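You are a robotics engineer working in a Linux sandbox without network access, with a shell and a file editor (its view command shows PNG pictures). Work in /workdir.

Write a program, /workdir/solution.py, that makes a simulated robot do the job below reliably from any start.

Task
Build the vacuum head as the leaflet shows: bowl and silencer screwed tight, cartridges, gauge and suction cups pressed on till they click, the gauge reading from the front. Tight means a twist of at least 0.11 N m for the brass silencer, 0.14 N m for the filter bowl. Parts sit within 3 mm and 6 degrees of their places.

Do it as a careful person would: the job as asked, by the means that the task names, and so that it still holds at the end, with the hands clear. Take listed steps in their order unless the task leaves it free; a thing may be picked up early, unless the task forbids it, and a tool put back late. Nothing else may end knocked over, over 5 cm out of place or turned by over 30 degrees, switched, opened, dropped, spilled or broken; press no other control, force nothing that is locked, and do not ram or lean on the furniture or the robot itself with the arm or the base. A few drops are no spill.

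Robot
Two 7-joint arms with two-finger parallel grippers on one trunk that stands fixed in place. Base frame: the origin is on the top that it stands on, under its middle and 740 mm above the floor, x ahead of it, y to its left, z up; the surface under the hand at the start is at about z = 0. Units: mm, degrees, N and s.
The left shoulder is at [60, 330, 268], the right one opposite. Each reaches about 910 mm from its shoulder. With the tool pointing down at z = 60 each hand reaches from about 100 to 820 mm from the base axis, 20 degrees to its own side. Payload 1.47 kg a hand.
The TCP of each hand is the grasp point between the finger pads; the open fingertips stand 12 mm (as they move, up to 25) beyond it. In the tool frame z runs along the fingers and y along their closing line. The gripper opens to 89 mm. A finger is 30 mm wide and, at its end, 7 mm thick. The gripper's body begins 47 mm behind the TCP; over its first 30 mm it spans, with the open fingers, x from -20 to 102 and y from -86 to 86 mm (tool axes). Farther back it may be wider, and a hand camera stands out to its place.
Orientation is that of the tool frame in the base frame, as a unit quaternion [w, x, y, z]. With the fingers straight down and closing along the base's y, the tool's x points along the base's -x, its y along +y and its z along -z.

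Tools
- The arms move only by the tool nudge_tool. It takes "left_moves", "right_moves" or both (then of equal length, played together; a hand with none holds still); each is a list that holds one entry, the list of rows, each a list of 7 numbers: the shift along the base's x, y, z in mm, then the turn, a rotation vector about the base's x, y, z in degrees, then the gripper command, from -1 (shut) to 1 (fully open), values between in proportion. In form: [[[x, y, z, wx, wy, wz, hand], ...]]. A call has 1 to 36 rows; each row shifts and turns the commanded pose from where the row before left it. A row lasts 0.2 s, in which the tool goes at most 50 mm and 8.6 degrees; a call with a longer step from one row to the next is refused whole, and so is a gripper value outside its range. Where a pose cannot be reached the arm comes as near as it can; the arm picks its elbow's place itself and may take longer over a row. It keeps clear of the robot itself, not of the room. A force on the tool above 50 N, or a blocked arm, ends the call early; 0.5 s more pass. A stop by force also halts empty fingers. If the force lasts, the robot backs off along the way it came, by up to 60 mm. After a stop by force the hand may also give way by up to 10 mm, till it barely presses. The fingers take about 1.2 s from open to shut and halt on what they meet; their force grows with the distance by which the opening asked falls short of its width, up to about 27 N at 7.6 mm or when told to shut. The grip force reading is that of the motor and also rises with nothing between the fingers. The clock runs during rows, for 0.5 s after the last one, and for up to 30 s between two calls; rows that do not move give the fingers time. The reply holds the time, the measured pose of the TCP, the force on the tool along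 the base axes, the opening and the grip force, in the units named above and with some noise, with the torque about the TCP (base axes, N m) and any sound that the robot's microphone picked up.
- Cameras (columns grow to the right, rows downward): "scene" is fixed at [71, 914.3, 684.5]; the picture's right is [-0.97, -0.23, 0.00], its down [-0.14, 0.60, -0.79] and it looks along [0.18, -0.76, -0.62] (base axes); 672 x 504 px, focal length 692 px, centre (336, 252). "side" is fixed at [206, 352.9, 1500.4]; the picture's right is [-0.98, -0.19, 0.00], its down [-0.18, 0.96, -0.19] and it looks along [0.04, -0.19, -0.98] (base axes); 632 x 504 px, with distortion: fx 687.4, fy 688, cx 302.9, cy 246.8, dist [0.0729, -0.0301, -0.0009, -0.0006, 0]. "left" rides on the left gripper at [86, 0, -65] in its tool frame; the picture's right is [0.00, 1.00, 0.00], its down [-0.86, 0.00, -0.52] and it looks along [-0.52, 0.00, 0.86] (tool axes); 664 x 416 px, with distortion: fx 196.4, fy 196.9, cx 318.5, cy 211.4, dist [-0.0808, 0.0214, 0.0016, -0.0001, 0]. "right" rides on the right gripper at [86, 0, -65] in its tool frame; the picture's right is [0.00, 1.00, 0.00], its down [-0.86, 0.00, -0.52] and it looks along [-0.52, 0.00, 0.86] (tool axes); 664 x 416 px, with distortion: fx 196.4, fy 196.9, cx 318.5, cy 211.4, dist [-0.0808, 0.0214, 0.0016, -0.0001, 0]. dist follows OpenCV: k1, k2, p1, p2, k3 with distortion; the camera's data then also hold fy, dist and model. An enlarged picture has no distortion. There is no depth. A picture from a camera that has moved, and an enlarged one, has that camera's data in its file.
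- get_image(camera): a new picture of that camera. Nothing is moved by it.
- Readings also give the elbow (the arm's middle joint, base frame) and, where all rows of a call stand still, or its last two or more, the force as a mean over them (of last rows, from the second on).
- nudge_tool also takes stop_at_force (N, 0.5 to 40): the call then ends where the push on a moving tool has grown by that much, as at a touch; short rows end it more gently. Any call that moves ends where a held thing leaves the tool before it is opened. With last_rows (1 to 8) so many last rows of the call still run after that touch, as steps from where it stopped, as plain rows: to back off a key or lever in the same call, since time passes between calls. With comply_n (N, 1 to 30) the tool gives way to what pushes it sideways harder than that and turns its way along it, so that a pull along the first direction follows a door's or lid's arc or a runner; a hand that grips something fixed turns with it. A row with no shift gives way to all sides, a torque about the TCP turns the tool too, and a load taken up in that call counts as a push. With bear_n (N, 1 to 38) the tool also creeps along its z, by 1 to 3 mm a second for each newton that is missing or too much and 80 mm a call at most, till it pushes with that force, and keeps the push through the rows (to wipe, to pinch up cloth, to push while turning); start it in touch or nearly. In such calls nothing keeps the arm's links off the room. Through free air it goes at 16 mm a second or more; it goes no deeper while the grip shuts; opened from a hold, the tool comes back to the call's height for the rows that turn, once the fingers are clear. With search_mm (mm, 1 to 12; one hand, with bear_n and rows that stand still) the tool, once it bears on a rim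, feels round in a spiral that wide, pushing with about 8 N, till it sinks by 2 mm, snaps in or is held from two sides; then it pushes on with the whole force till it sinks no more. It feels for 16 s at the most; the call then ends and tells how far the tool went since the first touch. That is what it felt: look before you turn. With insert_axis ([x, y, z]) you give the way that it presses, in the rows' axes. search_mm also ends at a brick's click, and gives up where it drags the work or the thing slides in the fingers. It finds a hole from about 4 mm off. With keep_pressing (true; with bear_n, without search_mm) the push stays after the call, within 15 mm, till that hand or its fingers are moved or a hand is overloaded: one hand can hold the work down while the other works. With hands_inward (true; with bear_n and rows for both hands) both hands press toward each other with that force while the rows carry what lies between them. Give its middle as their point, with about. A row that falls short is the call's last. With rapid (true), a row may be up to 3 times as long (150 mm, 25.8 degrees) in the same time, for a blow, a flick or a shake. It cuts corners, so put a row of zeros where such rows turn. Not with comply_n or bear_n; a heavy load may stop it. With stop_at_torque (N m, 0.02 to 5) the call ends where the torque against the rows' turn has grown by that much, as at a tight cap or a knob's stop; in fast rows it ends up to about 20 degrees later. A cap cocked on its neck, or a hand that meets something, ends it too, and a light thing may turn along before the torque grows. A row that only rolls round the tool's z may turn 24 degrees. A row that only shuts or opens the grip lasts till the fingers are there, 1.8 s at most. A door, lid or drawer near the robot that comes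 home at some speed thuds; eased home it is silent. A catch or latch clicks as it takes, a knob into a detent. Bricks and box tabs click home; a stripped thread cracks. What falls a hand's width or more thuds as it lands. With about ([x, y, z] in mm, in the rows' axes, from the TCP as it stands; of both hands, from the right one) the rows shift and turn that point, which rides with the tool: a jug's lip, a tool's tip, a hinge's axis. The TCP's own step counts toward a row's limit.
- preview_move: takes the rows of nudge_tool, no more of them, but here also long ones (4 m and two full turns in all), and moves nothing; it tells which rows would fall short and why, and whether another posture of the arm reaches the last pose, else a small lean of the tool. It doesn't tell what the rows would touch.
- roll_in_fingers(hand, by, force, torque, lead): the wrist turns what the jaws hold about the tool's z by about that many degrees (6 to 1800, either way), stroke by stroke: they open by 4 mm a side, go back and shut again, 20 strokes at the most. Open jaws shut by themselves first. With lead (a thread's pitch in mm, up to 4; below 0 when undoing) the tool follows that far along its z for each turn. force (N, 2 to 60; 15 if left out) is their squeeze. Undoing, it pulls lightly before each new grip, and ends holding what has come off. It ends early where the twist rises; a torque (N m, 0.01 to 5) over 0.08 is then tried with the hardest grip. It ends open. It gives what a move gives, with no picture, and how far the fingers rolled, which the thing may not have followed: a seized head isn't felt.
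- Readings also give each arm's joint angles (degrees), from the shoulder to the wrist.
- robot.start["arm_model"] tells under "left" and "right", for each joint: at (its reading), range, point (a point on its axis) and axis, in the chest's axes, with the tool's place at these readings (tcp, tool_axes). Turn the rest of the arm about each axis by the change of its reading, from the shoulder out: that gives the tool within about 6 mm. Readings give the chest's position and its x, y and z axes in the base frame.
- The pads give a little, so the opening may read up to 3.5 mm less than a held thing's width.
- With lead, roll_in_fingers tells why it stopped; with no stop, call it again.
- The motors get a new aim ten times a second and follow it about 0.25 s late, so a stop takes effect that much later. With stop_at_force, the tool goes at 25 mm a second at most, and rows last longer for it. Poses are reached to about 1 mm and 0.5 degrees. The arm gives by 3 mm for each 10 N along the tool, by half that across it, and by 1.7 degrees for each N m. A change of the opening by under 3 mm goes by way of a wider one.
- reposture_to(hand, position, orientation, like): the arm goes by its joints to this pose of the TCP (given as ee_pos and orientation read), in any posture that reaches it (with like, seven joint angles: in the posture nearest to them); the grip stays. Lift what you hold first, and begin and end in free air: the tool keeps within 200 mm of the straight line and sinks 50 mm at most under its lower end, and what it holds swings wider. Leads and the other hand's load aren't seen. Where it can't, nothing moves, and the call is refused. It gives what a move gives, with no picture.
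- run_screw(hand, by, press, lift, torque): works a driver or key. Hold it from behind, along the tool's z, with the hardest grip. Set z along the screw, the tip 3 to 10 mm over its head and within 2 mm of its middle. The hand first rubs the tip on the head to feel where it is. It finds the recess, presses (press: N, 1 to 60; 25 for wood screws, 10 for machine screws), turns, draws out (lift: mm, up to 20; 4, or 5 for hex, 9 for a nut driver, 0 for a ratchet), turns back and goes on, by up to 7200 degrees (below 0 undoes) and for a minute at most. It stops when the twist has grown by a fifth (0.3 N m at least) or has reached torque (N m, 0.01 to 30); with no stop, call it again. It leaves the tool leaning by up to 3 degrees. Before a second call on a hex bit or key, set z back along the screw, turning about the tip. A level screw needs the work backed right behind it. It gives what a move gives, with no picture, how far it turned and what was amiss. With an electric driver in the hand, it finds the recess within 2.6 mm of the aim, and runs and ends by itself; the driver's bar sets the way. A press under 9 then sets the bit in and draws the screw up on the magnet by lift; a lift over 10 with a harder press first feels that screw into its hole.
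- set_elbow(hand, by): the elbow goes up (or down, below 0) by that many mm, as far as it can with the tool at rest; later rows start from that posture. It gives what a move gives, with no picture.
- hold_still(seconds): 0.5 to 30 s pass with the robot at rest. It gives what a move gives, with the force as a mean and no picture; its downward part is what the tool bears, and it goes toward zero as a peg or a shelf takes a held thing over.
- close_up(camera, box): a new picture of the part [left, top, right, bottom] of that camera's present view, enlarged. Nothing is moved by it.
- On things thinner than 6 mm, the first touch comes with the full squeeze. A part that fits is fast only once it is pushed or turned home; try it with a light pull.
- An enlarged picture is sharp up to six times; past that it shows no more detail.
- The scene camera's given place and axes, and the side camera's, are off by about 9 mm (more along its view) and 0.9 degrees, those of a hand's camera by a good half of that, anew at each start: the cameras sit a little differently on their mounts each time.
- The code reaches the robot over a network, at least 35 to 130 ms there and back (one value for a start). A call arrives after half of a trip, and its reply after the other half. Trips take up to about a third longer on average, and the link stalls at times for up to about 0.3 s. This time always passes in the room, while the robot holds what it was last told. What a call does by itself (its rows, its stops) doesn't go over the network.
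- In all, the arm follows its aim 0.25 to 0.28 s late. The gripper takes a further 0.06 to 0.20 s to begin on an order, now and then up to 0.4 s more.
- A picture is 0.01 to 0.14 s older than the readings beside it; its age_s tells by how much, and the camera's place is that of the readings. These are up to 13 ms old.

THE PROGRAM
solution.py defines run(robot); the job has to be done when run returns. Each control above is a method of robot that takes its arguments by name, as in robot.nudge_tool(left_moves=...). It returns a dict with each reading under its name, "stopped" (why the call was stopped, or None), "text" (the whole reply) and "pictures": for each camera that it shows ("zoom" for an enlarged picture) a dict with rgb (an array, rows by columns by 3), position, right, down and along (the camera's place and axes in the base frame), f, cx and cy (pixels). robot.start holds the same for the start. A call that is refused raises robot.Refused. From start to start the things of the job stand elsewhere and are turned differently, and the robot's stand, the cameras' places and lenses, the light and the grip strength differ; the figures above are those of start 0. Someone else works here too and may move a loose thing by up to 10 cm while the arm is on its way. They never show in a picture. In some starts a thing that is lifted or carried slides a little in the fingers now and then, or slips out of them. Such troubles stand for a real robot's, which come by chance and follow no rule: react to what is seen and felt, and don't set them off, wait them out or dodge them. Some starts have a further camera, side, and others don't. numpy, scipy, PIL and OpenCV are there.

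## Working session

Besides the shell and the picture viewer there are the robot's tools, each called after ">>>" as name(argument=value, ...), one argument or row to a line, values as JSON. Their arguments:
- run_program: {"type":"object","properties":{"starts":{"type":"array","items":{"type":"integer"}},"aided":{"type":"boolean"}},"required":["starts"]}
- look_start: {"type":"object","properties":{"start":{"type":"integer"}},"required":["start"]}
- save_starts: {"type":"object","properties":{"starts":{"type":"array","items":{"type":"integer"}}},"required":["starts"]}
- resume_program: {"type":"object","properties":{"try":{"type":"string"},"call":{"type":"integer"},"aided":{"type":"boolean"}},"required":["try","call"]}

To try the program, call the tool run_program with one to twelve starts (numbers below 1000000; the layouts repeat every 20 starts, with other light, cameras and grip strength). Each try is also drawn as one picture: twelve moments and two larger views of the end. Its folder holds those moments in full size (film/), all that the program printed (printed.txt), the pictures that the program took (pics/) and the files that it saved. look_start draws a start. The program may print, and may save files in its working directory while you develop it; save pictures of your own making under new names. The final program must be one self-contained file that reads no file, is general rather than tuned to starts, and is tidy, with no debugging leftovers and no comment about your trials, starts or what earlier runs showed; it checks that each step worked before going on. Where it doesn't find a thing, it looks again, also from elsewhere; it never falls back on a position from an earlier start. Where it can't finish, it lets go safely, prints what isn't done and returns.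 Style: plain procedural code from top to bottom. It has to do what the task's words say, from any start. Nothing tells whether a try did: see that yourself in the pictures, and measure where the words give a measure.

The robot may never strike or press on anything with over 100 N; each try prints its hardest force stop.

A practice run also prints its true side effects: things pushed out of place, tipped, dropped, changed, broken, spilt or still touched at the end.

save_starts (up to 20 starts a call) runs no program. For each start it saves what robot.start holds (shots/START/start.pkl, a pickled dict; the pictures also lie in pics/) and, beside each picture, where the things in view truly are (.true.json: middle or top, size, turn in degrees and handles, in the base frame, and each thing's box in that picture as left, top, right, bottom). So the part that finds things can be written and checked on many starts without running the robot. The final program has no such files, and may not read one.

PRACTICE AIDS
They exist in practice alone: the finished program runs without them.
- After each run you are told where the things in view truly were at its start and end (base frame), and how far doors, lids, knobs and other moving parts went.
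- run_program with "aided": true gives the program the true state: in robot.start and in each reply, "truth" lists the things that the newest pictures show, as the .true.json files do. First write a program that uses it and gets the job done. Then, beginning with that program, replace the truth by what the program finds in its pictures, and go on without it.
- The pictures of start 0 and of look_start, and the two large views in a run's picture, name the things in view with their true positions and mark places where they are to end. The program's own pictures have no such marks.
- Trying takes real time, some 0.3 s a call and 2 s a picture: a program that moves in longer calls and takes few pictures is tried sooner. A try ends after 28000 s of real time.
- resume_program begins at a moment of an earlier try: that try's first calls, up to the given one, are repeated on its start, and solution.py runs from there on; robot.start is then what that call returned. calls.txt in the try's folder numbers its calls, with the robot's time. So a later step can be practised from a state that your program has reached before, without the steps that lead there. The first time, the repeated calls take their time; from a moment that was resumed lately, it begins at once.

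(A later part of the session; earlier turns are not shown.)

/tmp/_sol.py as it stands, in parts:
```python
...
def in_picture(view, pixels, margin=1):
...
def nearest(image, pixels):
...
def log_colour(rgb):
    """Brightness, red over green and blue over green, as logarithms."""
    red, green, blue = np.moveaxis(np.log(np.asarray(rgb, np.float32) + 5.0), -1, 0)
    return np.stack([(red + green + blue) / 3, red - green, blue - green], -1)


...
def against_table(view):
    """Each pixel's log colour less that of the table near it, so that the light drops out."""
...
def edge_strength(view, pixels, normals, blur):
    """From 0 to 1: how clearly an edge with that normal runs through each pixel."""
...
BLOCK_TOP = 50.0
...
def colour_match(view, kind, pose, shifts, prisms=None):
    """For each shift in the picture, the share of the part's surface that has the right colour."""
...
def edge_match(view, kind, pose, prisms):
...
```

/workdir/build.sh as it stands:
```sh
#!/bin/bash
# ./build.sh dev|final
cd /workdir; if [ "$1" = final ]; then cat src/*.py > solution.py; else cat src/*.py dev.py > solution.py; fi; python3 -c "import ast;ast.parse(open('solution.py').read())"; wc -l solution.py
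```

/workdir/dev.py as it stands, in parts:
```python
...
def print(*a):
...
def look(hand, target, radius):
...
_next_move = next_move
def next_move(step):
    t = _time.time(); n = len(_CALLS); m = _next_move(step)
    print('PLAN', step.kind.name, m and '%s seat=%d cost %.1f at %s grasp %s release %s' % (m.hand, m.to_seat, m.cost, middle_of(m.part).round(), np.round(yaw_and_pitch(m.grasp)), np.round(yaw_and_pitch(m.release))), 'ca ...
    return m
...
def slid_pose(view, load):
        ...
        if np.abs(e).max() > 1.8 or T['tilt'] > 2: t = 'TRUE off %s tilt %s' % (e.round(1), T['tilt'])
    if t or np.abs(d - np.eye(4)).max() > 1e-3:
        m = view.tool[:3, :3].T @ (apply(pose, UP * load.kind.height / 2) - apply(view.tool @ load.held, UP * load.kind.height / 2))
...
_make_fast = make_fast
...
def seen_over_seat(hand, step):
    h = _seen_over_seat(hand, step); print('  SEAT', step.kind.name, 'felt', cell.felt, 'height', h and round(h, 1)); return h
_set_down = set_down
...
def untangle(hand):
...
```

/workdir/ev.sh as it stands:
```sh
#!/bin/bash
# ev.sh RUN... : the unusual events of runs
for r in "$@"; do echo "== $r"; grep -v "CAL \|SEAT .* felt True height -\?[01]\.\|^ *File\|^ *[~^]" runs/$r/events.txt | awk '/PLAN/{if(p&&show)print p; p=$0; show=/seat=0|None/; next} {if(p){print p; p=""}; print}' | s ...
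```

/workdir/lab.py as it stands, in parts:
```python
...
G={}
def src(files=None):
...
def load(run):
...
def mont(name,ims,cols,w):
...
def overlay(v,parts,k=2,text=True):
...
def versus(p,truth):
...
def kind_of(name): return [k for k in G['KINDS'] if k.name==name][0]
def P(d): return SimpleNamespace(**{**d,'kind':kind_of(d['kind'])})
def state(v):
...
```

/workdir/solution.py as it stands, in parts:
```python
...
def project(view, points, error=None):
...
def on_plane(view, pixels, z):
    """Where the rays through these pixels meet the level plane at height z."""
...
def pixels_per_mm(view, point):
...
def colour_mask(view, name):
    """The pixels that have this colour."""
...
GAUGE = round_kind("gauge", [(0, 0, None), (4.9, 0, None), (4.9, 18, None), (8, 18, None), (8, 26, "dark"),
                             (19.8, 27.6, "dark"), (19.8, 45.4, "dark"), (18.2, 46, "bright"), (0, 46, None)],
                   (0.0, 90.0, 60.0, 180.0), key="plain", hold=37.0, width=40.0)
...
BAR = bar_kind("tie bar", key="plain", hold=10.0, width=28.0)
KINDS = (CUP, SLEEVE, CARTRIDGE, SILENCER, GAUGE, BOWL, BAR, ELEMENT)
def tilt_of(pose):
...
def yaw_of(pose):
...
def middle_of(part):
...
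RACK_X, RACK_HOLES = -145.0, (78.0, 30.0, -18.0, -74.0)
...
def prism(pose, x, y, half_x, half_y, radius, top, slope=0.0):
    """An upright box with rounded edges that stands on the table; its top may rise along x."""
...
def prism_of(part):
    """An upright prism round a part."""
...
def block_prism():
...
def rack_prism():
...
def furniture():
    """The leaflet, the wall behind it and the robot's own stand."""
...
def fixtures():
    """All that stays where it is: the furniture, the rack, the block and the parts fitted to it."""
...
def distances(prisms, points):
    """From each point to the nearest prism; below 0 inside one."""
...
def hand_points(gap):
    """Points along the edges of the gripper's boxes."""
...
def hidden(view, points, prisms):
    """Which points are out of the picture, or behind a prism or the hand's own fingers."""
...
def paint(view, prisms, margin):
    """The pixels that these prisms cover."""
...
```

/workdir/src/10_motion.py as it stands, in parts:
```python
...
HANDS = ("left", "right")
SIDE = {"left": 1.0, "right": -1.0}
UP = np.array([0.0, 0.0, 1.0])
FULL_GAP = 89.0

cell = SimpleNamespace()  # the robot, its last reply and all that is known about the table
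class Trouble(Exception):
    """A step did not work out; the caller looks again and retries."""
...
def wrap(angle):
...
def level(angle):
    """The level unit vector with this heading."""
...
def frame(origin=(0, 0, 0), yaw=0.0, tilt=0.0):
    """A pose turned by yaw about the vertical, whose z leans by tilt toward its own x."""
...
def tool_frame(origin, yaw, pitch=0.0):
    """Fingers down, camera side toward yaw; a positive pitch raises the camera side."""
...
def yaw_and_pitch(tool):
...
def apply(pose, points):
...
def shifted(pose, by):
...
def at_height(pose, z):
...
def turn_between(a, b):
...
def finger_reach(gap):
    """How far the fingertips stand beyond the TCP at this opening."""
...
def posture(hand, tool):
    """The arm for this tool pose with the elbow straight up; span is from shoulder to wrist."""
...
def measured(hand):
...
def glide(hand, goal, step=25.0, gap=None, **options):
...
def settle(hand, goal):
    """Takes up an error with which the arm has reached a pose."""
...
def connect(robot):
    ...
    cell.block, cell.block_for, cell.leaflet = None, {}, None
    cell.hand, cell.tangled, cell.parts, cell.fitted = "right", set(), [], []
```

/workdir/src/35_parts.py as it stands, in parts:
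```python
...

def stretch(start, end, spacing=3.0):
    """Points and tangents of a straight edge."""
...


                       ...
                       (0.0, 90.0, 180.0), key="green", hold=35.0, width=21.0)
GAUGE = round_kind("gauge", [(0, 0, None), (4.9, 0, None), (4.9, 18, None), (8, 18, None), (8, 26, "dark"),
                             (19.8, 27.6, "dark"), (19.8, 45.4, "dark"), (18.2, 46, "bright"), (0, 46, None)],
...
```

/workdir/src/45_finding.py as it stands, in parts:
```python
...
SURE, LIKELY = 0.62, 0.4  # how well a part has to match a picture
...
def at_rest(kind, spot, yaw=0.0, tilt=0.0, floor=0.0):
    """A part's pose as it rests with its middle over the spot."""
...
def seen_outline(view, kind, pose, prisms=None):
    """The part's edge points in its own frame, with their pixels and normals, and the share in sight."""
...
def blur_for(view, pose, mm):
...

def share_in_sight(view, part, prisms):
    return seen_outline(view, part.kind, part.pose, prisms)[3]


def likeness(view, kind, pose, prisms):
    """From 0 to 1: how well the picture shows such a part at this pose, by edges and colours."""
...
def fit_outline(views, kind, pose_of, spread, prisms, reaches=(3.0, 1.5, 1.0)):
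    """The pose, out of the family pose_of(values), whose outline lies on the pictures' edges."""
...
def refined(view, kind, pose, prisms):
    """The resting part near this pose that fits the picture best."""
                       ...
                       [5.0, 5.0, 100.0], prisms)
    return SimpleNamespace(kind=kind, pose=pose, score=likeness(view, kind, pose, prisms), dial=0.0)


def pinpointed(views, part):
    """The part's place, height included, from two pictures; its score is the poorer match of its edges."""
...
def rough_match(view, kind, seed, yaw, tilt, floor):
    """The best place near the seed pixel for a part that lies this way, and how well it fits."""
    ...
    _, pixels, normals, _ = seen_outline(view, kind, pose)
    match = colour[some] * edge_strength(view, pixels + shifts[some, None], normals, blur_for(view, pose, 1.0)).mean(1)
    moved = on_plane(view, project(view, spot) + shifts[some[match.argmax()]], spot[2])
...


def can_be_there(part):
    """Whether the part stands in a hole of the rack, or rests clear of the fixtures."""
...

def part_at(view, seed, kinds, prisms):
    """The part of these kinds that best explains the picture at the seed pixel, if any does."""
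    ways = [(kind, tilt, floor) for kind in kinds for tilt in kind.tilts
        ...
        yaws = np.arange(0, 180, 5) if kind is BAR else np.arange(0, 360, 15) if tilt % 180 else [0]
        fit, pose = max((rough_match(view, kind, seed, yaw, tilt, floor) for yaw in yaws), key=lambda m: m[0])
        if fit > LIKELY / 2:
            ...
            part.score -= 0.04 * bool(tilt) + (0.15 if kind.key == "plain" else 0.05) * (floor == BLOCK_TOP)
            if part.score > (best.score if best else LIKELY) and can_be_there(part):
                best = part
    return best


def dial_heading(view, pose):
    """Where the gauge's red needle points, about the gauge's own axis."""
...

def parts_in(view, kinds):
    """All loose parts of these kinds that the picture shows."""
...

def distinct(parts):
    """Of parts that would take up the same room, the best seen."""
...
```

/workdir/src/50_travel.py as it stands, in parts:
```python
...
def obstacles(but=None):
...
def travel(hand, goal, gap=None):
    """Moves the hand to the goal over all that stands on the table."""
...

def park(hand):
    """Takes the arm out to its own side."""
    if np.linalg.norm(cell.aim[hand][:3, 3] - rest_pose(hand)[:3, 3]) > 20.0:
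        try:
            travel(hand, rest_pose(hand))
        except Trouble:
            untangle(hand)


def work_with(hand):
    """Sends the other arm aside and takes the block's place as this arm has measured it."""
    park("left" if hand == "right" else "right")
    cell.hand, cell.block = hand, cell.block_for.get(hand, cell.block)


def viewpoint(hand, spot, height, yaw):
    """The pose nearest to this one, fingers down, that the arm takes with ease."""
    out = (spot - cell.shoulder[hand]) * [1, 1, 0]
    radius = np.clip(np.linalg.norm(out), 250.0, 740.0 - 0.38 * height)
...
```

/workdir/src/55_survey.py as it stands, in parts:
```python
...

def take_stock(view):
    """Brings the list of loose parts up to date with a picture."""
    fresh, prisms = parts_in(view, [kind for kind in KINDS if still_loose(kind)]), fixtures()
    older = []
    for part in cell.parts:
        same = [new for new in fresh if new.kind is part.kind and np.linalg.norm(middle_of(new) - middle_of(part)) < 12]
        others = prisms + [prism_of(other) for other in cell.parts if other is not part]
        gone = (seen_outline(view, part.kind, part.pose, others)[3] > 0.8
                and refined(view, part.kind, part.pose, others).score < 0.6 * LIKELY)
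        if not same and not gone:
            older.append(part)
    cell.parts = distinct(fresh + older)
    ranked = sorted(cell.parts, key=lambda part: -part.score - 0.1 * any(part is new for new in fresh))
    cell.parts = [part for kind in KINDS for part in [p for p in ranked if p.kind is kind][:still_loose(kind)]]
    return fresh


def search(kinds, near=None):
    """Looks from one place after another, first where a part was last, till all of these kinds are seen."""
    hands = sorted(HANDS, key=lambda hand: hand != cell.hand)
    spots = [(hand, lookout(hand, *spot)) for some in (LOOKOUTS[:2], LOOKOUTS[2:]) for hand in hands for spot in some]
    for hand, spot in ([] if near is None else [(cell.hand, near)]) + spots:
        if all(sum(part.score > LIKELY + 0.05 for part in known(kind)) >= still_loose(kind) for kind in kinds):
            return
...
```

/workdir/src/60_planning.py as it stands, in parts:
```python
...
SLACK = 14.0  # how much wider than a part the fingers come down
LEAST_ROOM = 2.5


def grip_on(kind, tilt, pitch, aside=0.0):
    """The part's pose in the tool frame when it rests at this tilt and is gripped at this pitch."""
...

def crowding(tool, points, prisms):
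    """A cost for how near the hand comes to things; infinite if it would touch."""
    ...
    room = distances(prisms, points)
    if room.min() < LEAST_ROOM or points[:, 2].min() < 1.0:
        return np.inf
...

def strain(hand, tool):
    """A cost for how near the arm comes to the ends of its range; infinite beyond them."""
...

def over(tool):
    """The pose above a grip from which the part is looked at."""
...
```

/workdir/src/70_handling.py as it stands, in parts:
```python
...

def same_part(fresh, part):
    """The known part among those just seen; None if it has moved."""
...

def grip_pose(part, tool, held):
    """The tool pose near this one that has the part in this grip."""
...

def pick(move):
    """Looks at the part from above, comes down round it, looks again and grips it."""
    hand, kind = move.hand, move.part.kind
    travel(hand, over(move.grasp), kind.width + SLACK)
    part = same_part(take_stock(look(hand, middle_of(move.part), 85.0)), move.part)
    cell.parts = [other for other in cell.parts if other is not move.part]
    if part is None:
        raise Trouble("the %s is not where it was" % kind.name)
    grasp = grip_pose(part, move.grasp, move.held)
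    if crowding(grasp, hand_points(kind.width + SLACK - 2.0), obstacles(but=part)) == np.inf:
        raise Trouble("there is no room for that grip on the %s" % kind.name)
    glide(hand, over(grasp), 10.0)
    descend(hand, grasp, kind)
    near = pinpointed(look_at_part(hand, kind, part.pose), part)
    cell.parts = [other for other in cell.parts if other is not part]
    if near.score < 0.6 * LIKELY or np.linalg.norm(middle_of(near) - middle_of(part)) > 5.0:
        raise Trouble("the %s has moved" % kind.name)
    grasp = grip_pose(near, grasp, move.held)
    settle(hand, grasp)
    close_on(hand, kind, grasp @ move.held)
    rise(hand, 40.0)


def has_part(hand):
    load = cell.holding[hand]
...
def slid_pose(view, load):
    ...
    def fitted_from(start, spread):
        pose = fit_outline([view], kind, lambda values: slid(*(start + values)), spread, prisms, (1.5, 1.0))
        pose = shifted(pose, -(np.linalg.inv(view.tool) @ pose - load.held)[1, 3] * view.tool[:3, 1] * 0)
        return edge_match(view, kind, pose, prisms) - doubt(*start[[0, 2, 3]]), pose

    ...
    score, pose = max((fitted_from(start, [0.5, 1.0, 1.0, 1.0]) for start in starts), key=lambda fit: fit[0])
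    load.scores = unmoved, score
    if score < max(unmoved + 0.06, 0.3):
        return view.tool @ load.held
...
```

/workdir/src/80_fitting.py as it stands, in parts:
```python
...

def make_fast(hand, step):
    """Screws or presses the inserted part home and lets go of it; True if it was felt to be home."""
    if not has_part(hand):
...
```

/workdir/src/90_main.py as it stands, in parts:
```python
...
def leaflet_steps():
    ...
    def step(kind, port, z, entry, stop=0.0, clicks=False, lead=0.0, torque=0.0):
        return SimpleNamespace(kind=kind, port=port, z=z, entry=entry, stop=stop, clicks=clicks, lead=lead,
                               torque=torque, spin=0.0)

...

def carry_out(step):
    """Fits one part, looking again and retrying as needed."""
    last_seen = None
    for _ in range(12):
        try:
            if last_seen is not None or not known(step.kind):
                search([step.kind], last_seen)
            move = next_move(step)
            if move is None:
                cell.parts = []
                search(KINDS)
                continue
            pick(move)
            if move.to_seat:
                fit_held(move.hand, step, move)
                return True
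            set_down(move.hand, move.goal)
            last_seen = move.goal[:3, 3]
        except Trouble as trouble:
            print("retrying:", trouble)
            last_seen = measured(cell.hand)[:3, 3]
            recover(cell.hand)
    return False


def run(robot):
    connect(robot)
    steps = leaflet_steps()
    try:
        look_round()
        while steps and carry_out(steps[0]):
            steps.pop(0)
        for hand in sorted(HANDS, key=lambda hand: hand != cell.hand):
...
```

```bash
cd /workdir && cat > /tmp/a.py <<'E'
from lab import *
src()
V,d=load('010_start6')
ims=[]
for i in (34,35,36):
    v=V[i]; state(v)
    F=G['parts_in'](v,[G['GAUGE']])
    print(i,v.tag,v.tool[:3,3],[(G['middle_of'](p),round(G['tilt_of'](p.pose)),round(G['yaw_of'](p.pose)),round(p.score,2)) for p in F],[t for t in v.truth if 'gauge' in t['name']])
    print('  known',[(G['middle_of'](p),round(G['tilt_of'](p.pose)),round(p.score,2)) for p in G['known'](G['GAUGE'])])
    ims.append(overlay(v,F))
print([(v.index,v.tag) for v in V[34:44]])
mont('/tmp/m.png',ims[:2],2,900)
E
rm -f /tmp/m.png; python3 - < /tmp/a.py | sed 's/np.float64//g; s/np.float32//g'
```

```text
34 overview<search [ 191.7 -182.3  339.9] [(array([ 133.53, -102.09,   19.8 ]), 90, -163, (0.52))] [{'name': 'vacuum gauge', 'centre': [132.0, -103.0, 20.0], 'size': [40.0, 40.0, 46.0], 'yaw': 106.0, 'tilt': 90, 'foot_top_z': [-2.0, 42.0]}]
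  known []
35 overview<search [336.7 -18.8 341.8] [] [{'name': 'vacuum gauge', 'centre': [132.0, -103.0, 20.0], 'size': [40.0, 40.0, 46.0], 'yaw': 106.0, 'tilt': 90, 'foot_top_z': [-2.0, 42.0]}]
  known []
36 overview<search [336.4 249.9 340.8] [] [{'name': 'vacuum gauge', 'centre': [132.0, -103.0, 20.0], 'size': [40.0, 40.0, 46.0], 'yaw': 106.0, 'tilt': 90, 'foot_top_z': [-2.0, 42.0]}]
  known []
[(34, 'overview<search'), (35, 'overview<search'), (36, 'overview<search'), (37, 'overview<search'), (38, 'overview<search'), (39, 'overview<search'), (40, 'overview<search'), (41, 'overview<search'), (42, 'overview<search'), (43, 'overview<search')]
```

View /tmp/m.png

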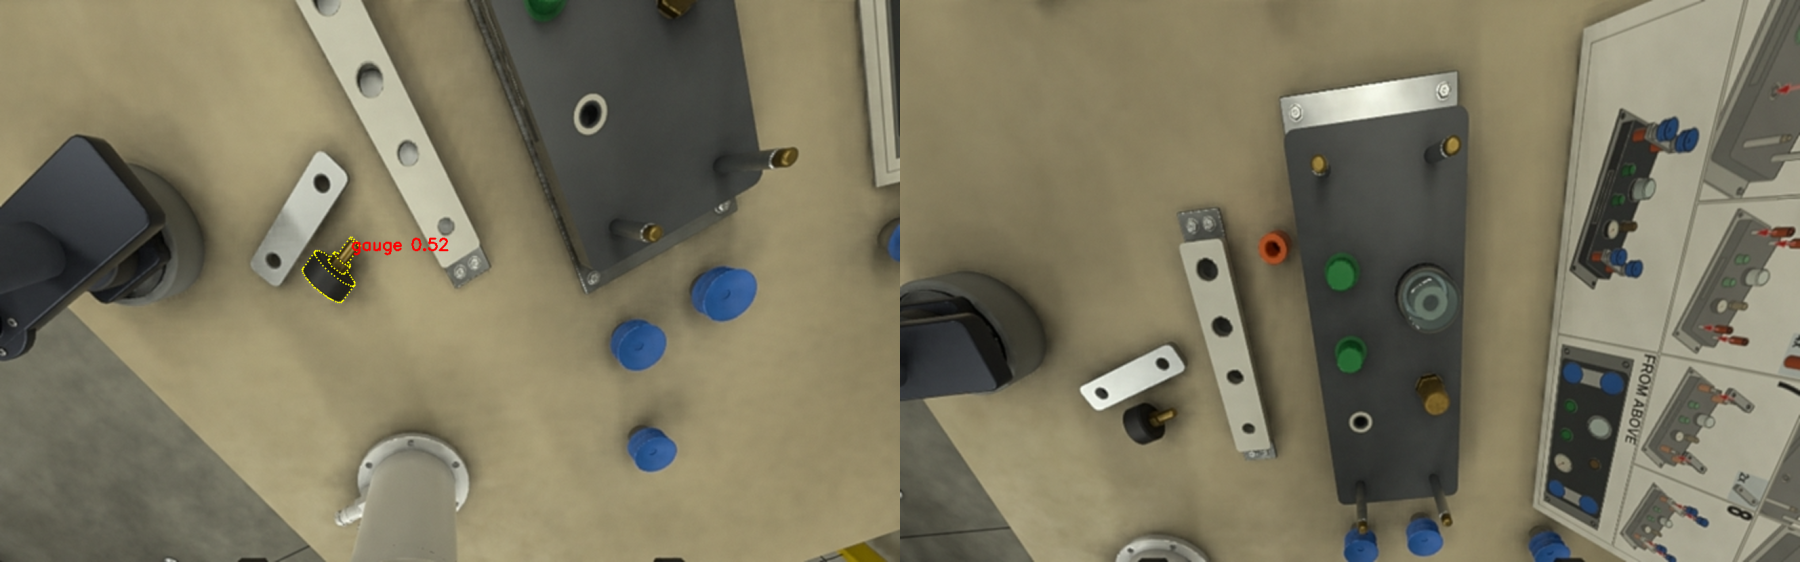

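```bash
cd /workdir && python3 - <<'E'
def sub(p,a,b,new):
    s=open(p).read(); i=s.index(a); j=s.index(b,i) if b else len(s)
    open(p,'w').write(s[:i]+new+s[j:])
def rep(p,a,b):
    s=open(p).read(); assert a in s,(p,a); open(p,'w').write(s.replace(a,b))

rep('src/10_motion.py','''SIDE = {"left": 1.0, "right": -1.0}
''','''SIDE = {"left": 1.0, "right": -1.0}
OTHER = {"left": "right", "right": "left"}
''')
rep('src/10_motion.py','''cell.hand, cell.tangled, cell.parts, cell.fitted = "right", set(), [], []''',
'''cell.hand, cell.tangled, cell.parts, cell.fitted, cell.bad_grips = "right", set(), [], [], []''')

sub('src/45_finding.py','def parts_in','def distinct','''def seeds_in(mask, scale):
    """The pixels round which the mask is thickest."""
    amount = cv2.GaussianBlur(mask.astype(np.float32), (0, 0), 6.0 * scale, borderType=cv2.BORDER_CONSTANT)
    peaks = (amount > 0.2) & (amount >= cv2.dilate(amount, np.ones((int(20 * scale) | 1,) * 2)))
    return list(cv2.connectedComponentsWithStats(peaks.astype(np.uint8))[3][1:])


def parts_in(view, kinds):
    """All loose parts of these kinds that the picture shows."""
    prisms, found = fixtures(), []
    ignored = paint(view, furniture() + [prism_of(part) for part in cell.fitted], 2.0)
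    fittings = paint(view, [rack_prism(), prism(cell.block, RACK_X, 0, 17, 123, 0, 5),
                            prism(cell.block, 0, 0, 65, 186, 0, 5)], 2.0)
    block = paint(view, [block_prism()], 2.0)
    scale = pixels_per_mm(view, on_plane(view, np.array(view.rgb.shape[1::-1]) / 2, 20.0))
    for key in dict.fromkeys(kind.key for kind in kinds):
        mask, seeds, tried = colour_mask(view, key) & ~ignored, [], []
        if key == "plain":
            mask &= np.where(block, colour_mask(view, "bright"), ~fittings)
            seeds.append(project(view, apply(cell.block, [RACK_X, RACK_HOLES[3], 36.0])))
        for _ in range(2):  # the second time for parts that touch one found the first time
            for seed in seeds + seeds_in(mask & ~paint(view, [prism_of(part) for part in found], 1.0), scale):
                spot = on_plane(view, seed, 20.0)
                taken = found and distances([prism_of(part) for part in found], spot * [1, 1, 0]) < 0
                if not (taken or any(np.linalg.norm(seed - old) < 8.0 * scale for old in tried) or spot[0] < 0
                        or abs(spot[1]) > 900 or hidden(view, (spot + 35 * UP)[None], furniture())[0]):
                    tried.append(seed)
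                    found += filter(None, [part_at(view, seed, [kind for kind in kinds if kind.key == key], prisms)])
    return distinct(found)


''')
rep('src/45_finding.py','''def share_in_sight(view, part, prisms):
    return seen_outline(view, part.kind, part.pose, prisms)[3]


''','')

sub('src/50_travel.py','def park','def viewpoint','''def park(hand):
    """Takes the arm out to its own side, with its shoulder joints well within their range."""
    if np.linalg.norm((cell.aim[hand] - rest_pose(hand))[:2, 3]) > 20.0:
        try:
            travel(hand, rest_pose(hand))
        except Trouble:
            cell.tangled.add(hand)
        if hand in cell.tangled or np.abs(cell.reply[hand + "_joint angles"][:3]).max() > 140.0:
            untangle(hand)


def work_with(hand):
    """Sends the other arm aside and takes the block's place as this arm has measured it."""
    park(OTHER[hand])
    cell.hand, cell.block = hand, cell.block_for.get(hand, cell.block)


''')

sub('src/55_survey.py','def take_stock','def search','''def take_stock(view):
    """Brings the list of loose parts up to date with a picture; gives those that it shows."""
    shown, unseen = parts_in(view, [kind for kind in KINDS if still_loose(kind)]), []
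    for part in cell.parts:
        others = fixtures() + [prism_of(other) for other in cell.parts if other is not part]
        in_sight = seen_outline(view, part.kind, part.pose, others)[3]
        again = refined(view, part.kind, part.pose, others) if in_sight > 0.25 else None
        if again and again.score > 0.9 * LIKELY:
            part.pose, part.score = again.pose, again.score + 0.06  # it yields only to a clearly better reading
            shown.append(part)
        elif in_sight < 0.8 or again.score > 0.6 * LIKELY:
            unseen.append(part)
    shown = distinct(shown)
    ranked = sorted(shown + [part for part in unseen if not overlaps(part, shown)],
                    key=lambda part: -part.score - 0.1 * any(part is seen for seen in shown))
    cell.parts = [part for kind in KINDS for part in [p for p in ranked if p.kind is kind][:still_loose(kind)]]
    for part in shown:
        if part.kind is GAUGE:
            part.dial = dial_heading(view, part.pose)
    return shown


''')
sub('src/45_finding.py','def distinct',None,'''def overlaps(part, others):
    return bool(others) and distances([prism_of(other) for other in others], middle_of(part) * [1, 1, 0]) < 4.0


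def distinct(parts):
    """Of parts that would take up the same room, the best seen."""
    kept = []
    for part in sorted(parts, key=lambda part: -part.score):
        if not overlaps(part, kept):
            kept.append(part)
    return kept


''')

p='src/60_planning.py'
sub(p,'def grip_on','def crowding','''def grip_on(kind, tilt, pitch, aside=0.0, depth=8.0):
    """The part's pose in the tool frame when it rests at this tilt and is gripped at this pitch."""
    pose = at_rest(kind, np.zeros(3), 0.0, tilt)
    hold = apply(pose, UP * kind.hold) + [aside, 0.0, 0.0]
    corner = -12.0 * np.clip(pitch / 45.0, -1, 1)
    tool = tool_frame([0, 0, 0], 0.0, pitch)
    rise = (15.0 - abs(corner)) * abs(np.sin(np.radians(pitch))) - min(depth, hold[2] - 2.0)
    tool[:3, 3] = hold - apply(tool, [corner, 0.0, finger_reach(kind.width)]) + UP * rise
    return np.linalg.inv(tool) @ pose


def grips_between(kind, from_tilt, to_tilt):
    """The grips worth trying for a move from one way of resting to another, each with a cost."""
    lying = [tilt for tilt in (from_tilt, to_tilt) if tilt % 180]
    if lying:
        ways = ([(pitch, depth) for pitch in (0, 20, -20) for depth in (14.0, 4.0)] if from_tilt == to_tilt
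                else [(pitch, 14.0) for pitch in (45, -45, 40, -40, 50, -50)])
        return [(grip_on(kind, side * lying[0], pitch, 0.0, depth), 7.0 - depth / 2)
                for side in (1, -1) for pitch, depth in ways]
    asides = (0, 20, -20, 38, -38) if kind is BAR else (0,)
    return [(grip_on(kind, from_tilt, pitch, aside), (aside / 14.0) ** 2)
            for pitch in (0, 15, -15, 30, -30) for aside in asides]


''')
sub(p,'def strain','def over(','''def camera_at(hand, tool):
    return (tool @ cell.camera_in_tool[hand])[:3, 3]


def strain(hand, tool):
    """A cost for how near the arm comes to the ends of its range and to the other arm; infinite beyond them."""
    arm, longest = posture(hand, tool), posture(hand, at_height(tool, max(tool[2, 3] + 50.0, 190.0))).span
    if (arm.span < 115.0 or longest > 645.0 or abs(arm.last_joint) > 170.0
            or distances(furniture()[:2], arm.wrist) < 55.0):
        return np.inf
    apart = np.linalg.norm((camera_at(hand, tool) - cell.shoulder[OTHER[hand]])[:2])
    return ((max(220.0 - arm.span, 0.0) / 30.0) ** 2 + (max(longest - 580.0, 0.0) / 30.0) ** 2
            + (max(abs(arm.last_joint) - 100.0, 0.0) / 25.0) ** 2 + (max(160.0 - apart, 0.0) / 18.0) ** 2
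            + abs(yaw_and_pitch(tool)[1]) / 12.0)


def bad_record(tool):
    """A cost for each time that something went wrong with the hand about here."""
    return 6.0 * sum(np.linalg.norm(tool[:3, 3] - bad[:3, 3]) < 25.0 and np.linalg.norm(turn_between(tool, bad)) < 25.0
                     for bad in cell.bad_grips)


def stances(kind, pose, held, prisms, spins=None):
    """The ways to have the hand at a part with this grip: (spin about its axis, tool pose, cost for each hand)."""
    if spins is None:
        spins = (0, 180) if kind is BAR or abs(pose[2, 2]) < 0.9 else range(0, 360, 15)
    points, middle = hand_points(kind.width + SLACK), apply(pose, UP * kind.height / 2)
    prisms = prisms[:1] + [p for p in prisms if distances([p], middle * [1, 1, 0]) < 260.0]
    found = []
    for spin in spins:
        tool = pose @ frame(yaw=spin) @ np.linalg.inv(held)
        costs = {hand: strain(hand, tool) if tool[2, 2] < -0.6 else np.inf for hand in HANDS}
        if min(costs.values()) < np.inf:
            sight = np.linspace(middle, camera_at(cell.hand, tool), 12)[3:]
            more = crowding(tool, points, prisms) + bad_record(tool) + 3.0 * (distances(prisms, sight).min() < 0)
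            if more < np.inf:
                found.append((spin, tool, {hand: cost + more for hand, cost in costs.items()}))
    return found


def moves_for(part, goals, to_seat=False):
    """All ways to take the part to one of the goals; on its seat, the gauge must read from the front."""
    kind, prisms, moves = part.kind, obstacles(but=part), []
    aligned = to_seat and kind is GAUGE
    for held, grip_cost in grips_between(kind, abs(round(tilt_of(part.pose))), abs(round(tilt_of(goals[0])))):
        picks = stances(kind, part.pose, held, prisms)
        for goal in goals if picks else []:
            places = None if aligned else stances(kind, goal, held, prisms)
            for spin, grasp, pick_cost in picks:
                for goal_spin, release, place_cost in (
                        stances(kind, goal, held, prisms, [spin + FRONT_DIAL - part.dial]) if aligned else places):
                    turn = abs(wrap(yaw_and_pitch(release)[0] - yaw_and_pitch(grasp)[0])) / 200.0
                    way = np.linalg.norm(release[:3, 3] - grasp[:3, 3]) / 200.0
                    cost = grip_cost + turn + way + 10.0 * max(0.5 - part.score, 0.0)
                    moves += [SimpleNamespace(hand=hand, part=part, held=held, grasp=grasp, release=release,
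                                              goal=goal @ frame(yaw=goal_spin), to_seat=to_seat,
                                              cost=cost + pick_cost[hand] + place_cost[hand] + 0.7 * (hand != cell.hand))
                              for hand in HANDS if pick_cost[hand] + place_cost[hand] < np.inf]
    return moves


''')
sub(p,'def next_move',None,'''def move_aside(parts, seat, tilt=None):
    """The best move of one of these parts to a free spot, where it rests at this tilt or as it does now."""
    moves = []
    for part in parts:
        rests = abs(round(tilt_of(part.pose)))
        lies = rests if tilt is None or tilt and rests % 180 else tilt
        if rests - lies < 180:
            moves += moves_for(part, resting_places(part.kind, lies, free_spots(seat, part)))
    return first_feasible(moves, HOVER)


def next_move(step):
    """Straight to the seat if that can be done; else to a free spot, standing or lying; else a neighbour makes room."""
    seat, wanted = seat_of(step), known(step.kind)
    direct = [move for part in wanted if part.pose[2, 2] > 0.99 for move in moves_for(part, [seat], True)]
    neighbours = [other for other in cell.parts if other.kind is not step.kind
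                  and any(distances([prism_of(other)], middle_of(part) * [1, 1, 0]) < 70.0 for part in wanted)]
    return (first_feasible(direct, step.entry + HOVER) or move_aside(wanted, seat, 0.0)
            or move_aside(wanted, seat, max(step.kind.tilts[:2])) or move_aside(neighbours, seat))


''')

p='src/70_handling.py'
sub(p,'def same_part','def grip_pose','')
sub(p,'def pick','def has_part','''def pick(move):
    """Looks at the part from above, comes down round it, looks again and grips it."""
    hand, part, kind = move.hand, move.part, move.part.kind
    travel(hand, over(move.grasp), kind.width + SLACK)
    above = look(hand, middle_of(part), 85.0)
    if not any(part is seen for seen in take_stock(above)):
        raise Trouble("the %s is not as it was" % kind.name)
    grasp = grip_pose(part, move.grasp, move.held)
    if crowding(grasp, hand_points(kind.width + SLACK), obstacles(but=part), 0.5) == np.inf:
        raise Trouble("there is no room for that grip on the %s" % kind.name)
    glide(hand, over(grasp), 10.0)
    descend(hand, grasp, kind)
    near = pinpointed([above, look_at_part(hand, kind, part.pose)], part)
    cell.parts = [other for other in cell.parts if other is not part]
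    if near.score < 0.8 * LIKELY:
        raise Trouble("the %s has moved" % kind.name)
    grasp = grip_pose(near, grasp, move.held)
    settle(hand, grasp)
    close_on(hand, kind, grasp @ move.held)
    rise(hand, 40.0)


''')
rep(p,'''        pose = shifted(pose, -(np.linalg.inv(view.tool) @ pose - load.held)[1, 3] * view.tool[:3, 1] * 0)
''','')
rep(p,'''    load.scores = unmoved, score
''','')
rep('src/60_planning.py','''def crowding(tool, points, prisms):''','''def crowding(tool, points, prisms, least_room=2.5):''')
rep('src/60_planning.py','''room.min() < LEAST_ROOM or''','''room.min() < least_room or''')
rep('src/60_planning.py','''LEAST_ROOM = 2.5
''','')
rep('src/60_planning.py','''    rise = (15.0''','''    lift = (15.0''')
rep('src/60_planning.py','''+ UP * rise''','''+ UP * lift''')

p='src/80_fitting.py'
sub(p,'def make_fast',None,'''def draws_out(hand, step):
    """Pulls lightly at the held part; True if it comes off its seat."""
    return glide(hand, shifted(cell.aim[hand], UP * (step.entry + HOVER - height_over(hand, step))), 1.5, stop_at_force=6.0)


def make_fast(hand, step, loose):
    """Inserts the held part if it is loose, screws or presses it home and lets go; True if it was felt to be home."""
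    for _ in range(3):
        if loose:
            insert(hand, step)
        if not has_part(hand):
            felt = clicked()
        elif step.lead:
            felt = screw_home(hand, step)
        elif step.clicks:
            felt = press_home(hand)
        else:
            if height_over(hand, step) > SEATED:
                bear(hand, 15.0, 8)
            felt = height_over(hand, step) < SEATED
        loose = not felt and has_part(hand) and draws_out(hand, step)
        if not loose:
            if step.kind is GAUGE:
                face_front(hand, step)
            let_go(hand)
            return felt
    raise Trouble("the %s does not hold" % step.kind.name)


def seen_over_seat(hand, step):
    """How far above its seat the camera shows the part; None if it is not on the seat."""
    kind, seat, prisms = step.kind, seat_of(step) @ frame(yaw=step.spin), fixtures()
    yaw = yaw_and_pitch(cell.aim[hand])[0]
    travel(hand, viewpoint(hand, seat[:3, 3] + 20.0 * level(yaw), max(step.z + kind.height + 70.0, 165.0), yaw))
    view = look_at_part(hand, kind, shifted(seat, UP * 5.0))
    rough = max(np.arange(-2.0, step.entry + 3.0), key=lambda z: likeness(view, kind, shifted(seat, UP * z), prisms))
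    pose = fit_outline([view], kind, lambda v: shifted(seat, v + UP * rough), [0.1, 0.1, 50.0], prisms, (1.5, 1.0))
    return pose[2, 3] - seat[2, 3] if likeness(view, kind, pose, prisms) > 0.7 * LIKELY else None


def take_again(hand, step, move, height):
    """Grips the part where it stands on its seat."""
    grasp = shifted(move.release, UP * height)
    travel(hand, over(grasp), step.kind.width + SLACK)
    descend(hand, grasp, step.kind)
    close_on(hand, step.kind, grasp @ move.held)


def bring_to_seat(move, step):
    step.spin = yaw_of(np.linalg.inv(seat_of(step)) @ move.goal)
    step.felt, cell.heard = 0, ""
    cell.holding[move.hand].dial = FRONT_DIAL - step.spin
    travel(move.hand, shifted(move.release, UP * (step.entry + HOVER)))


def fit(move, step):
    """Works on the part at its seat till both the feel and the picture say that it is fast; False if it is not there."""
    hand, loose = move.hand, True
    for _ in range(4):
        if has_part(hand):
            step.felt += make_fast(hand, step, loose)
        height = seen_over_seat(hand, step)
        if step.felt > 1 or height is not None and height < SEATED and (step.felt or not (step.lead or step.clicks)):
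            cell.fitted.append(SimpleNamespace(kind=step.kind, pose=seat_of(step) @ frame(yaw=step.spin)))
            return True
        if height is None and not step.felt:
            return False
        take_again(hand, step, move, max(height or 0.0, 0.0))
        loose = draws_out(hand, step)
        if loose:
            step.felt, cell.heard = 0, ""
    raise Trouble("the %s is not fast on its seat" % step.kind.name)


''')
p='src/90_main.py'
sub(p,'def carry_out','def run','''def carry_out(step):
    """Fits one part, looking again and retrying as needed."""
    move, at_seat, last_seen = None, False, None
    for _ in range(16):
        try:
            if not at_seat:
                if last_seen is not None or not known(step.kind):
                    search([step.kind], last_seen)
                move = next_move(step)
                if move is None:
                    cell.parts, last_seen = [], None
                    search(KINDS)
                    continue
                pick(move)
                if not move.to_seat:
                    set_down(move.hand, move.goal)
                    last_seen = move.goal[:3, 3]
                    continue
                bring_to_seat(move, step)
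                at_seat = True
            if fit(move, step):
                return True
            at_seat, last_seen = False, seat_of(step)[:3, 3]
        except Trouble as trouble:
            print("retrying:", trouble)
            cell.bad_grips.append(cell.aim[cell.hand] if move is None else move.release if at_seat else move.grasp)
            last_seen = measured(cell.hand)[:3, 3]
            recover(cell.hand)
    return False


''')
rep(p,'''torque=torque, spin=0.0)''','''torque=torque, spin=0.0, felt=0)''')
rep('dev.py','''def make_fast(hand, step):
    cell.felt = _make_fast(hand, step); return cell.felt''','''def make_fast(hand, step, loose):
    cell.felt = _make_fast(hand, step, loose); return cell.felt''')
rep('dev.py','''print('  SEAT', step.kind.name, 'felt', cell.felt,''','''print('  SEAT', step.kind.name, 'felt', step.felt,''')
rep('dev.py','''m and '%s seat=%d cost %.1f at %s grasp %s release %s' % (m.hand,''','''m and '%s%s seat=%d cost %.1f at %s grasp %s release %s' % ('' if m.part.kind is step.kind else 'NEIGHBOUR ' + m.part.kind.name + ' ', m.hand,''')
rep('dev.py','''    if t or np.abs(d - np.eye(4)).max() > 1e-3:''','''    if t or np.abs(d - np.eye(4)).max() > 2.0 or abs(tilt_of(d)) > 2:''')
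rep('ev.sh','felt True height','felt 1 height')
E
./build.sh dev; python3 -m pyflakes solution.py 2>/dev/null | head
cat > /tmp/a.py <<'E'
from lab import *
src()
import time
V,d=load('010_start6')
c=G['cell']
class R:
    Refused=Exception
    def preview_move(s,**k): return {'text':'ok'}
c.robot=R(); G['park']=lambda h:None
v=V[34]; state(v); c.hand='left'
t=time.time(); S=G['take_stock'](v); print(time.time()-t)
print([(p.kind.name,G['middle_of'](p).round(),round(G['tilt_of'](p.pose)),round(p.score,2)) for p in S])
step=G['leaflet_steps']()[5]
t=time.time(); m=G['next_move'](step); print(time.time()-t)
print(m and (m.part.kind.name,m.hand,m.cost,m.goal[:3,3],G['tilt_of'](m.goal),G['yaw_and_pitch'](m.grasp),m.grasp[:3,3]))
for i in (35,36,37,38):
    v=V[i]; state(v); t=time.time(); S=G['parts_in'](v,[k for k in G['KINDS'] if G['still_loose'](k)])
    print(i,round(time.time()-t,1),[(p.kind.name,round(np.linalg.norm(versus(p,v.truth)[0])),round(p.score,2)) for p in S])
E
python3 - < /tmp/a.py | sed 's/np.float64//g; s/np.float32//g'
```

```text
1811 solution.py
1.5935585498809814
[('tie bar', array([121., -61.,   6.]), 0, (0.9)), ('suction cup', array([ 324., -288.,   21.]), 0, (0.79)), ('suction cup', array([ 398., -281.,   21.]), 0, (0.73)), ('suction cup', array([ 303., -401.,   21.]), 0, (0.69)), ('gauge', array([ 134., -102.,   20.]), 90, (0.52))]
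0.7185771465301514
('gauge', 'left', (11.332528740002527), array([ 203. , -240. ,   19.8]), (-90.0), ((16.563391753876715), (9.897020009148108e-31)), array([ 120.11, -106.08,   39.79]))
35 3.0 [('tie bar', 2, (0.86)), ('sleeve', 1, (0.78)), ('suction cup', 1, (0.59))]
36 0.3 [('sleeve', 1, (0.85)), ('sleeve', 1, (0.83)), ('sleeve', 1, (0.83)), ('tie bar', 2, (0.82)), ('sleeve', 2, (0.71))]
37 1.8 [('tie bar', 2, (0.73)), ('sleeve', 1, (0.72))]
38 0.5 [('suction cup', 1, (0.89)), ('suction cup', 1, (0.82)), ('suction cup', 1, (0.76)), ('suction cup', 1, (0.64))]
```

```bash
cd /workdir && cat > ed.py <<'E'
def sub(p,a,b,new):
    s=open(p).read(); i=s.index(a); j=s.index(b,i) if b else len(s)
    open(p,'w').write(s[:i]+new+s[j:])
def rep(p,a,b):
    s=open(p).read(); assert a in s,(p,a); open(p,'w').write(s.replace(a,b))
E
python3 - <<'E'
from ed import *
p='src/45_finding.py'
rep(p,'''def part_at(view, seed, kinds, prisms):
    """The part of these kinds that best explains the picture at the seed pixel, if any does."""''','''def part_at(view, seed, kinds, prisms, found):
    """The part of these kinds, other than those found, that best explains the picture at the seed pixel."""''')
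rep(p,'''            if part.score > (best.score if best else LIKELY) and can_be_there(part):
''','''            rivals = [other for other in found if other.score > part.score - 0.05]
            if part.score > (best.score if best else LIKELY) and can_be_there(part) and not overlaps(part, rivals):
''')
rep(p,'''                    found += filter(None, [part_at(view, seed, [kind for kind in kinds if kind.key == key], prisms)])''',
'''                    part = part_at(view, seed, [kind for kind in kinds if kind.key == key], prisms, found)
                    found += [part] if part else []''')
rep('src/55_survey.py','''key=lambda part: -part.score - 0.1 * any(part is seen for seen in shown))''',
'''key=lambda part: -part.score - (0.3 if part.score > SURE else 0.05) * (part in shown))''')
rep('src/35_parts.py','''def stretch(''','''class Part(SimpleNamespace):
    """A part on the table or on the block: its kind, its pose and how well it was seen."""
    __eq__, __hash__ = object.__eq__, object.__hash__


def stretch(''')
rep(p,'return SimpleNamespace(kind=kind, pose=pose','return Part(kind=kind, pose=pose')
rep('src/80_fitting.py','cell.fitted.append(SimpleNamespace(','cell.fitted.append(Part(')
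rep('src/70_handling.py','if not any(part is seen for seen in take_stock(above)):','if part not in take_stock(above):')
rep('src/60_planning.py','''def move_aside(''','''def can_be_stood_up(part, pose):
    """Whether a hand could take the part by its upper end if it lay at this pose."""
    prisms = obstacles(but=part)
    return any(min(costs.values()) < 10.0 for held, _ in grips_between(part.kind, 90, 0) if held[2, 2] < 0
               for _, _, costs in stances(part.kind, pose, held, prisms))


def move_aside(''')
rep('src/60_planning.py','''        if rests - lies < 180:
            moves += moves_for(part, resting_places(part.kind, lies, free_spots(seat, part)))
''','''        goals = [goal for goal in resting_places(part.kind, lies, free_spots(seat, part))
                 if lies % 180 == 0 or can_be_stood_up(part, goal)]
        if goals and rests - lies < 180:
            moves += moves_for(part, goals)
''')
rep('lab.py',"def P(d): return SimpleNamespace(**","def P(d): return G['Part'](**")
E
./build.sh dev; python3 - < /tmp/a.py | sed 's/np.float64//g; s/np.float32//g'; sed -n 1,40p ev008.py
```

```text
1827 solution.py
1.7870376110076904
[('tie bar', array([121., -61.,   6.]), 0, (0.9)), ('suction cup', array([ 324., -288.,   21.]), 0, (0.79)), ('suction cup', array([ 398., -281.,   21.]), 0, (0.73)), ('suction cup', array([ 303., -401.,   21.]), 0, (0.69)), ('gauge', array([ 134., -102.,   20.]), 90, (0.52))]
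0.9669413566589355
('gauge', 'left', (11.518289568230047), array([ 196.26, -256.26,   19.8 ]), (-90.0), ((16.563391753876715), (9.897020009148108e-31)), array([ 120.11, -106.08,   39.79]))
35 3.0 [('tie bar', 2, (0.86)), ('sleeve', 1, (0.78)), ('suction cup', 1, (0.59))]
36 0.3 [('sleeve', 1, (0.85)), ('sleeve', 1, (0.83)), ('sleeve', 1, (0.83)), ('tie bar', 2, (0.82)), ('sleeve', 2, (0.71))]
37 1.9 [('tie bar', 2, (0.73)), ('sleeve', 1, (0.72))]
38 0.6 [('suction cup', 1, (0.89)), ('suction cup', 1, (0.82)), ('suction cup', 1, (0.76)), ('suction cup', 1, (0.64))]
from lab import *
import time
g=src(); cell=g['cell']; globals().update({k:x for k,x in g.items() if k[0]!='_'})
ims=[]
for r in ('008_start11','008_start14','008_start25','008_start42'):
    V,d=load008(r); cell.block=cell.block['right']; cell.fitted=[]; t=time.time()
    for h in HANDS:
        W=[v for v in V if v.tag=='survey' and v.hand==h]
        if W: cell.table_colour[h]=table_colour(W[1])
    cell.leaflet=find_leaflet([v for v in V if v.tag in('survey',)]); print(r,'leaflet',cell.leaflet[:2,3]-cell.block[:2,3],yaw_of(cell.leaflet),round(time.time()-t,1))
    T={(t['name'],tuple(t['centre'])):t for t in d['start']['truth']}.values()
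    for v in V:
        if v.tag=='survey' or v.tag[:3]=='pre':
            t=time.time(); P=parts_in(v,KINDS); o=[]; t=time.time()-t
            for p in P:
                e,tr=versus(p,T); n=np.linalg.norm(e[:2])
                o.append(f"{p.kind.name.split()[-1][:3]}{p.score*100:.0f}"+(f" t{tilt_of(p.pose):.0f}" if abs(tilt_of(p.pose))>1 else '')+(f' !!{n:.0f}' if n>4 else ''))
            miss=[x['name'].split()[-1][:3] for x in T if in_picture(v,project(v,np.array(x['centre'])),25) and not hidden(v,np.array([x['centre']])+UP*10,fixtures())[0] and not any(p.kind is g[NAMES[x['name']]] and np.linalg.norm(middle_of(p)-x['centre'])<6 for p in P)]
            print(v.index,v.tag[-4:],f'{t:.1f}s',' '.join(o),'MISS '+' '.join(miss) if miss else '')
```

```bash
cd /workdir && cat > /tmp/b.py <<'E'
from lab import *
g=src(); globals().update({k:x for k,x in g.items() if k[0]!='_'})
V,d=load('010_start6')
for i in (35,37,39,41,42):
    v=V[i]; state(v)
    true=at_rest(GAUGE,np.array([132.5,-102.5,0]),-163,90,0)
    px=project(v,apply(true,UP*36))
    if not in_picture(v,px): continue
    pr=fixtures()
    r=refined(v,GAUGE,true,pr)
    print(i,px,'edge',edge_match(v,GAUGE,r.pose,pr),'col',colour_match(v,GAUGE,r.pose,np.zeros((1,2)),pr),r.score,can_be_there(r),'plain',nearest(colour_mask(v,'plain'),px),against_table(v)[int(px[1]),int(px[0])])
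    o=G['part_at']
    def pa(view,seed,kinds,prisms,found):
        q=o(view,seed,kinds,prisms,found)
        if np.linalg.norm(seed-px)<30: print('  seed',seed,q and (q.kind.name,q.score))
        return q
    G['part_at']=pa; G['parts_in'](v,[GAUGE,BAR]); G['part_at']=o
E
python3 - < /tmp/b.py
```

```text
35 [179.82 312.99] edge 0.5878362397056215 col [1.] 0.5878362397056215 True plain True [-1.57  0.01  0.13]
  seed [174. 312.] None
37 [524.27 206.25] edge 0.5720737850675375 col [1.] 0.5720737850675375 True plain True [-1.34 -0.05  0.16]
  seed [530. 203.] None
  seed [526. 235.] ('tie bar', np.float64(0.7301569443191294))
39 [109.3  335.81] edge 0.5823671546583813 col [0.93] 0.5427315085298984 True plain True [-1.79  0.02  0.05]
  seed [103. 336.] None
41 [179.98 312.17] edge 0.6007074417864053 col [1.] 0.6007074417864052 True plain True [-1.33 -0.06  0.11]
  seed [175. 313.] ('gauge', np.float64(0.5574995171368942))
```

```bash
cd /workdir && python3 - <<'E'
from ed import *
p='src/45_finding.py'
sub(p,'''        fit, pose = max((rough_match''','''    return best''','''        matches = sorted((rough_match(view, kind, seed, yaw, tilt, floor) for yaw in yaws), key=lambda match: -match[0])
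        for pose in [pose for fit, pose in matches[:3] if fit > LIKELY / 2]:
            part = refined(view, kind, pose, prisms)
            part.score -= 0.04 * bool(tilt) + (0.15 if kind.key == "plain" else 0.05) * (floor == BLOCK_TOP)
            rivals = [other for other in found if other.score > part.score - 0.05]
            if part.score > (best.score if best else LIKELY) and can_be_there(part) and not overlaps(part, rivals):
                best = part
''')
rep('src/35_parts.py','[(0, 0, None), (4.9, 0, None), (4.9, 18, None), (8, 18, None), (8, 26, "dark"),','[(0, 0, "brass"), (4.9, 0, "brass"), (4.9, 18, "brass"), (8, 18, "brass"), (8, 26, "dark"),')
E
cat >> /tmp/b.py <<'E'
v=V[35]; state(v)
for yaw in range(0,360,15):
    f,p=rough_match(v,GAUGE,np.array([174.,312]),yaw,90.,0.); print(yaw,round(f,2),apply(p,UP*23)[:2].round(),end=' | ')
E
python3 - < /tmp/b.py
```

```text
35 [179.82 312.99] edge 0.5878362397056215 col [1.] 0.5878362397056216 True plain True [-1.57  0.01  0.13]
  seed [174. 312.] ('gauge', np.float64(0.5448598319952209))
37 [524.27 206.25] edge 0.5720737850675375 col [1.] 0.5720737850675376 True plain True [-1.34 -0.05  0.16]
  seed [530. 203.] None
  seed [526. 235.] ('tie bar', np.float64(0.7301569443191294))
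39 [109.3  335.81] edge 0.5823671546583813 col [0.95] 0.5559071966312096 True plain True [-1.79  0.02  0.05]
  seed [103. 336.] None
41 [179.98 312.17] edge 0.6007074417864053 col [1.] 0.6007074417864053 True plain True [-1.33 -0.06  0.11]
  seed [175. 313.] ('gauge', np.float64(0.557499517136894))
0 0.17 [ 109. -104.] | 15 0.27 [ 107. -109.] | 30 0.17 [ 109. -113.] | 45 0.13 [ 114. -115.] | 60 0.15 [ 114. -117.] | 75 0.14 [ 118. -116.] | 90 0.17 [ 125. -116.] | 105 0.21 [ 125. -102.] | 120 0.16 [131. -99.] | 135 0.14 [ 130. -101.] | 150 0.12 [ 130. -102.] | 165 0.12 [131. -99.] | 180 0.16 [ 130. -102.] | 195 0.27 [ 130. -102.] | 210 0.24 [ 130. -101.] | 225 0.17 [132. -95.] | 240 0.19 [128. -93.] | 255 0.17 [127. -93.] | 270 0.14 [124. -95.] | 285 0.17 [122. -98.] | 300 0.14 [125. -96.] | 315 0.15 [133. -94.] | 330 0.13 [108. -98.] | 345 0.14 [ 109. -100.] | 
```

```bash
cd /workdir && python3 - <<'E'
from ed import *
p='src/45_finding.py'
rep(p,'''    match = colour[some] * edge_strength(view, pixels + shifts[some, None], normals, blur_for(view, pose, 1.0)).mean(1)''','''    blur = blur_for(view, pose, 1.5 if tilt % 180 else 1.0)
    match = colour[some] * edge_strength(view, pixels + shifts[some, None], normals, blur).mean(1)''')
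rep(p,'if fit > LIKELY / 2]','if fit > 0.4 * LIKELY]')
E
python3 - < /tmp/b.py; ./build.sh dev
```

```text
35 [179.82 312.99] edge 0.5878362397056215 col [1.] 0.5878362397056216 True plain True [-1.57  0.01  0.13]
  seed [174. 312.] ('gauge', np.float64(0.5448598319952209))
37 [524.27 206.25] edge 0.5720737850675375 col [1.] 0.5720737850675376 True plain True [-1.34 -0.05  0.16]
  seed [530. 203.] None
  seed [526. 235.] ('tie bar', np.float64(0.7301569443191294))
39 [109.3  335.81] edge 0.5823671546583813 col [0.95] 0.5559071966312096 True plain True [-1.79  0.02  0.05]
  seed [103. 336.] None
41 [179.98 312.17] edge 0.6007074417864053 col [1.] 0.6007074417864053 True plain True [-1.33 -0.06  0.11]
  seed [175. 313.] ('gauge', np.float64(0.557499517136894))
0 0.17 [ 109. -104.] | 15 0.27 [ 107. -109.] | 30 0.17 [ 109. -113.] | 45 0.13 [ 114. -115.] | 60 0.15 [ 114. -117.] | 75 0.14 [ 118. -116.] | 90 0.17 [ 125. -116.] | 105 0.21 [ 125. -102.] | 120 0.16 [131. -99.] | 135 0.14 [ 130. -101.] | 150 0.12 [ 130. -102.] | 165 0.12 [131. -99.] | 180 0.16 [ 130. -102.] | 195 0.27 [ 130. -102.] | 210 0.24 [ 130. -101.] | 225 0.17 [132. -95.] | 240 0.19 [128. -93.] | 255 0.17 [127. -93.] | 270 0.14 [124. -95.] | 285 0.17 [122. -98.] | 300 0.14 [125. -96.] | 315 0.15 [133. -94.] | 330 0.13 [108. -98.] | 345 0.14 [ 109. -100.] | 1828 solution.py
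```

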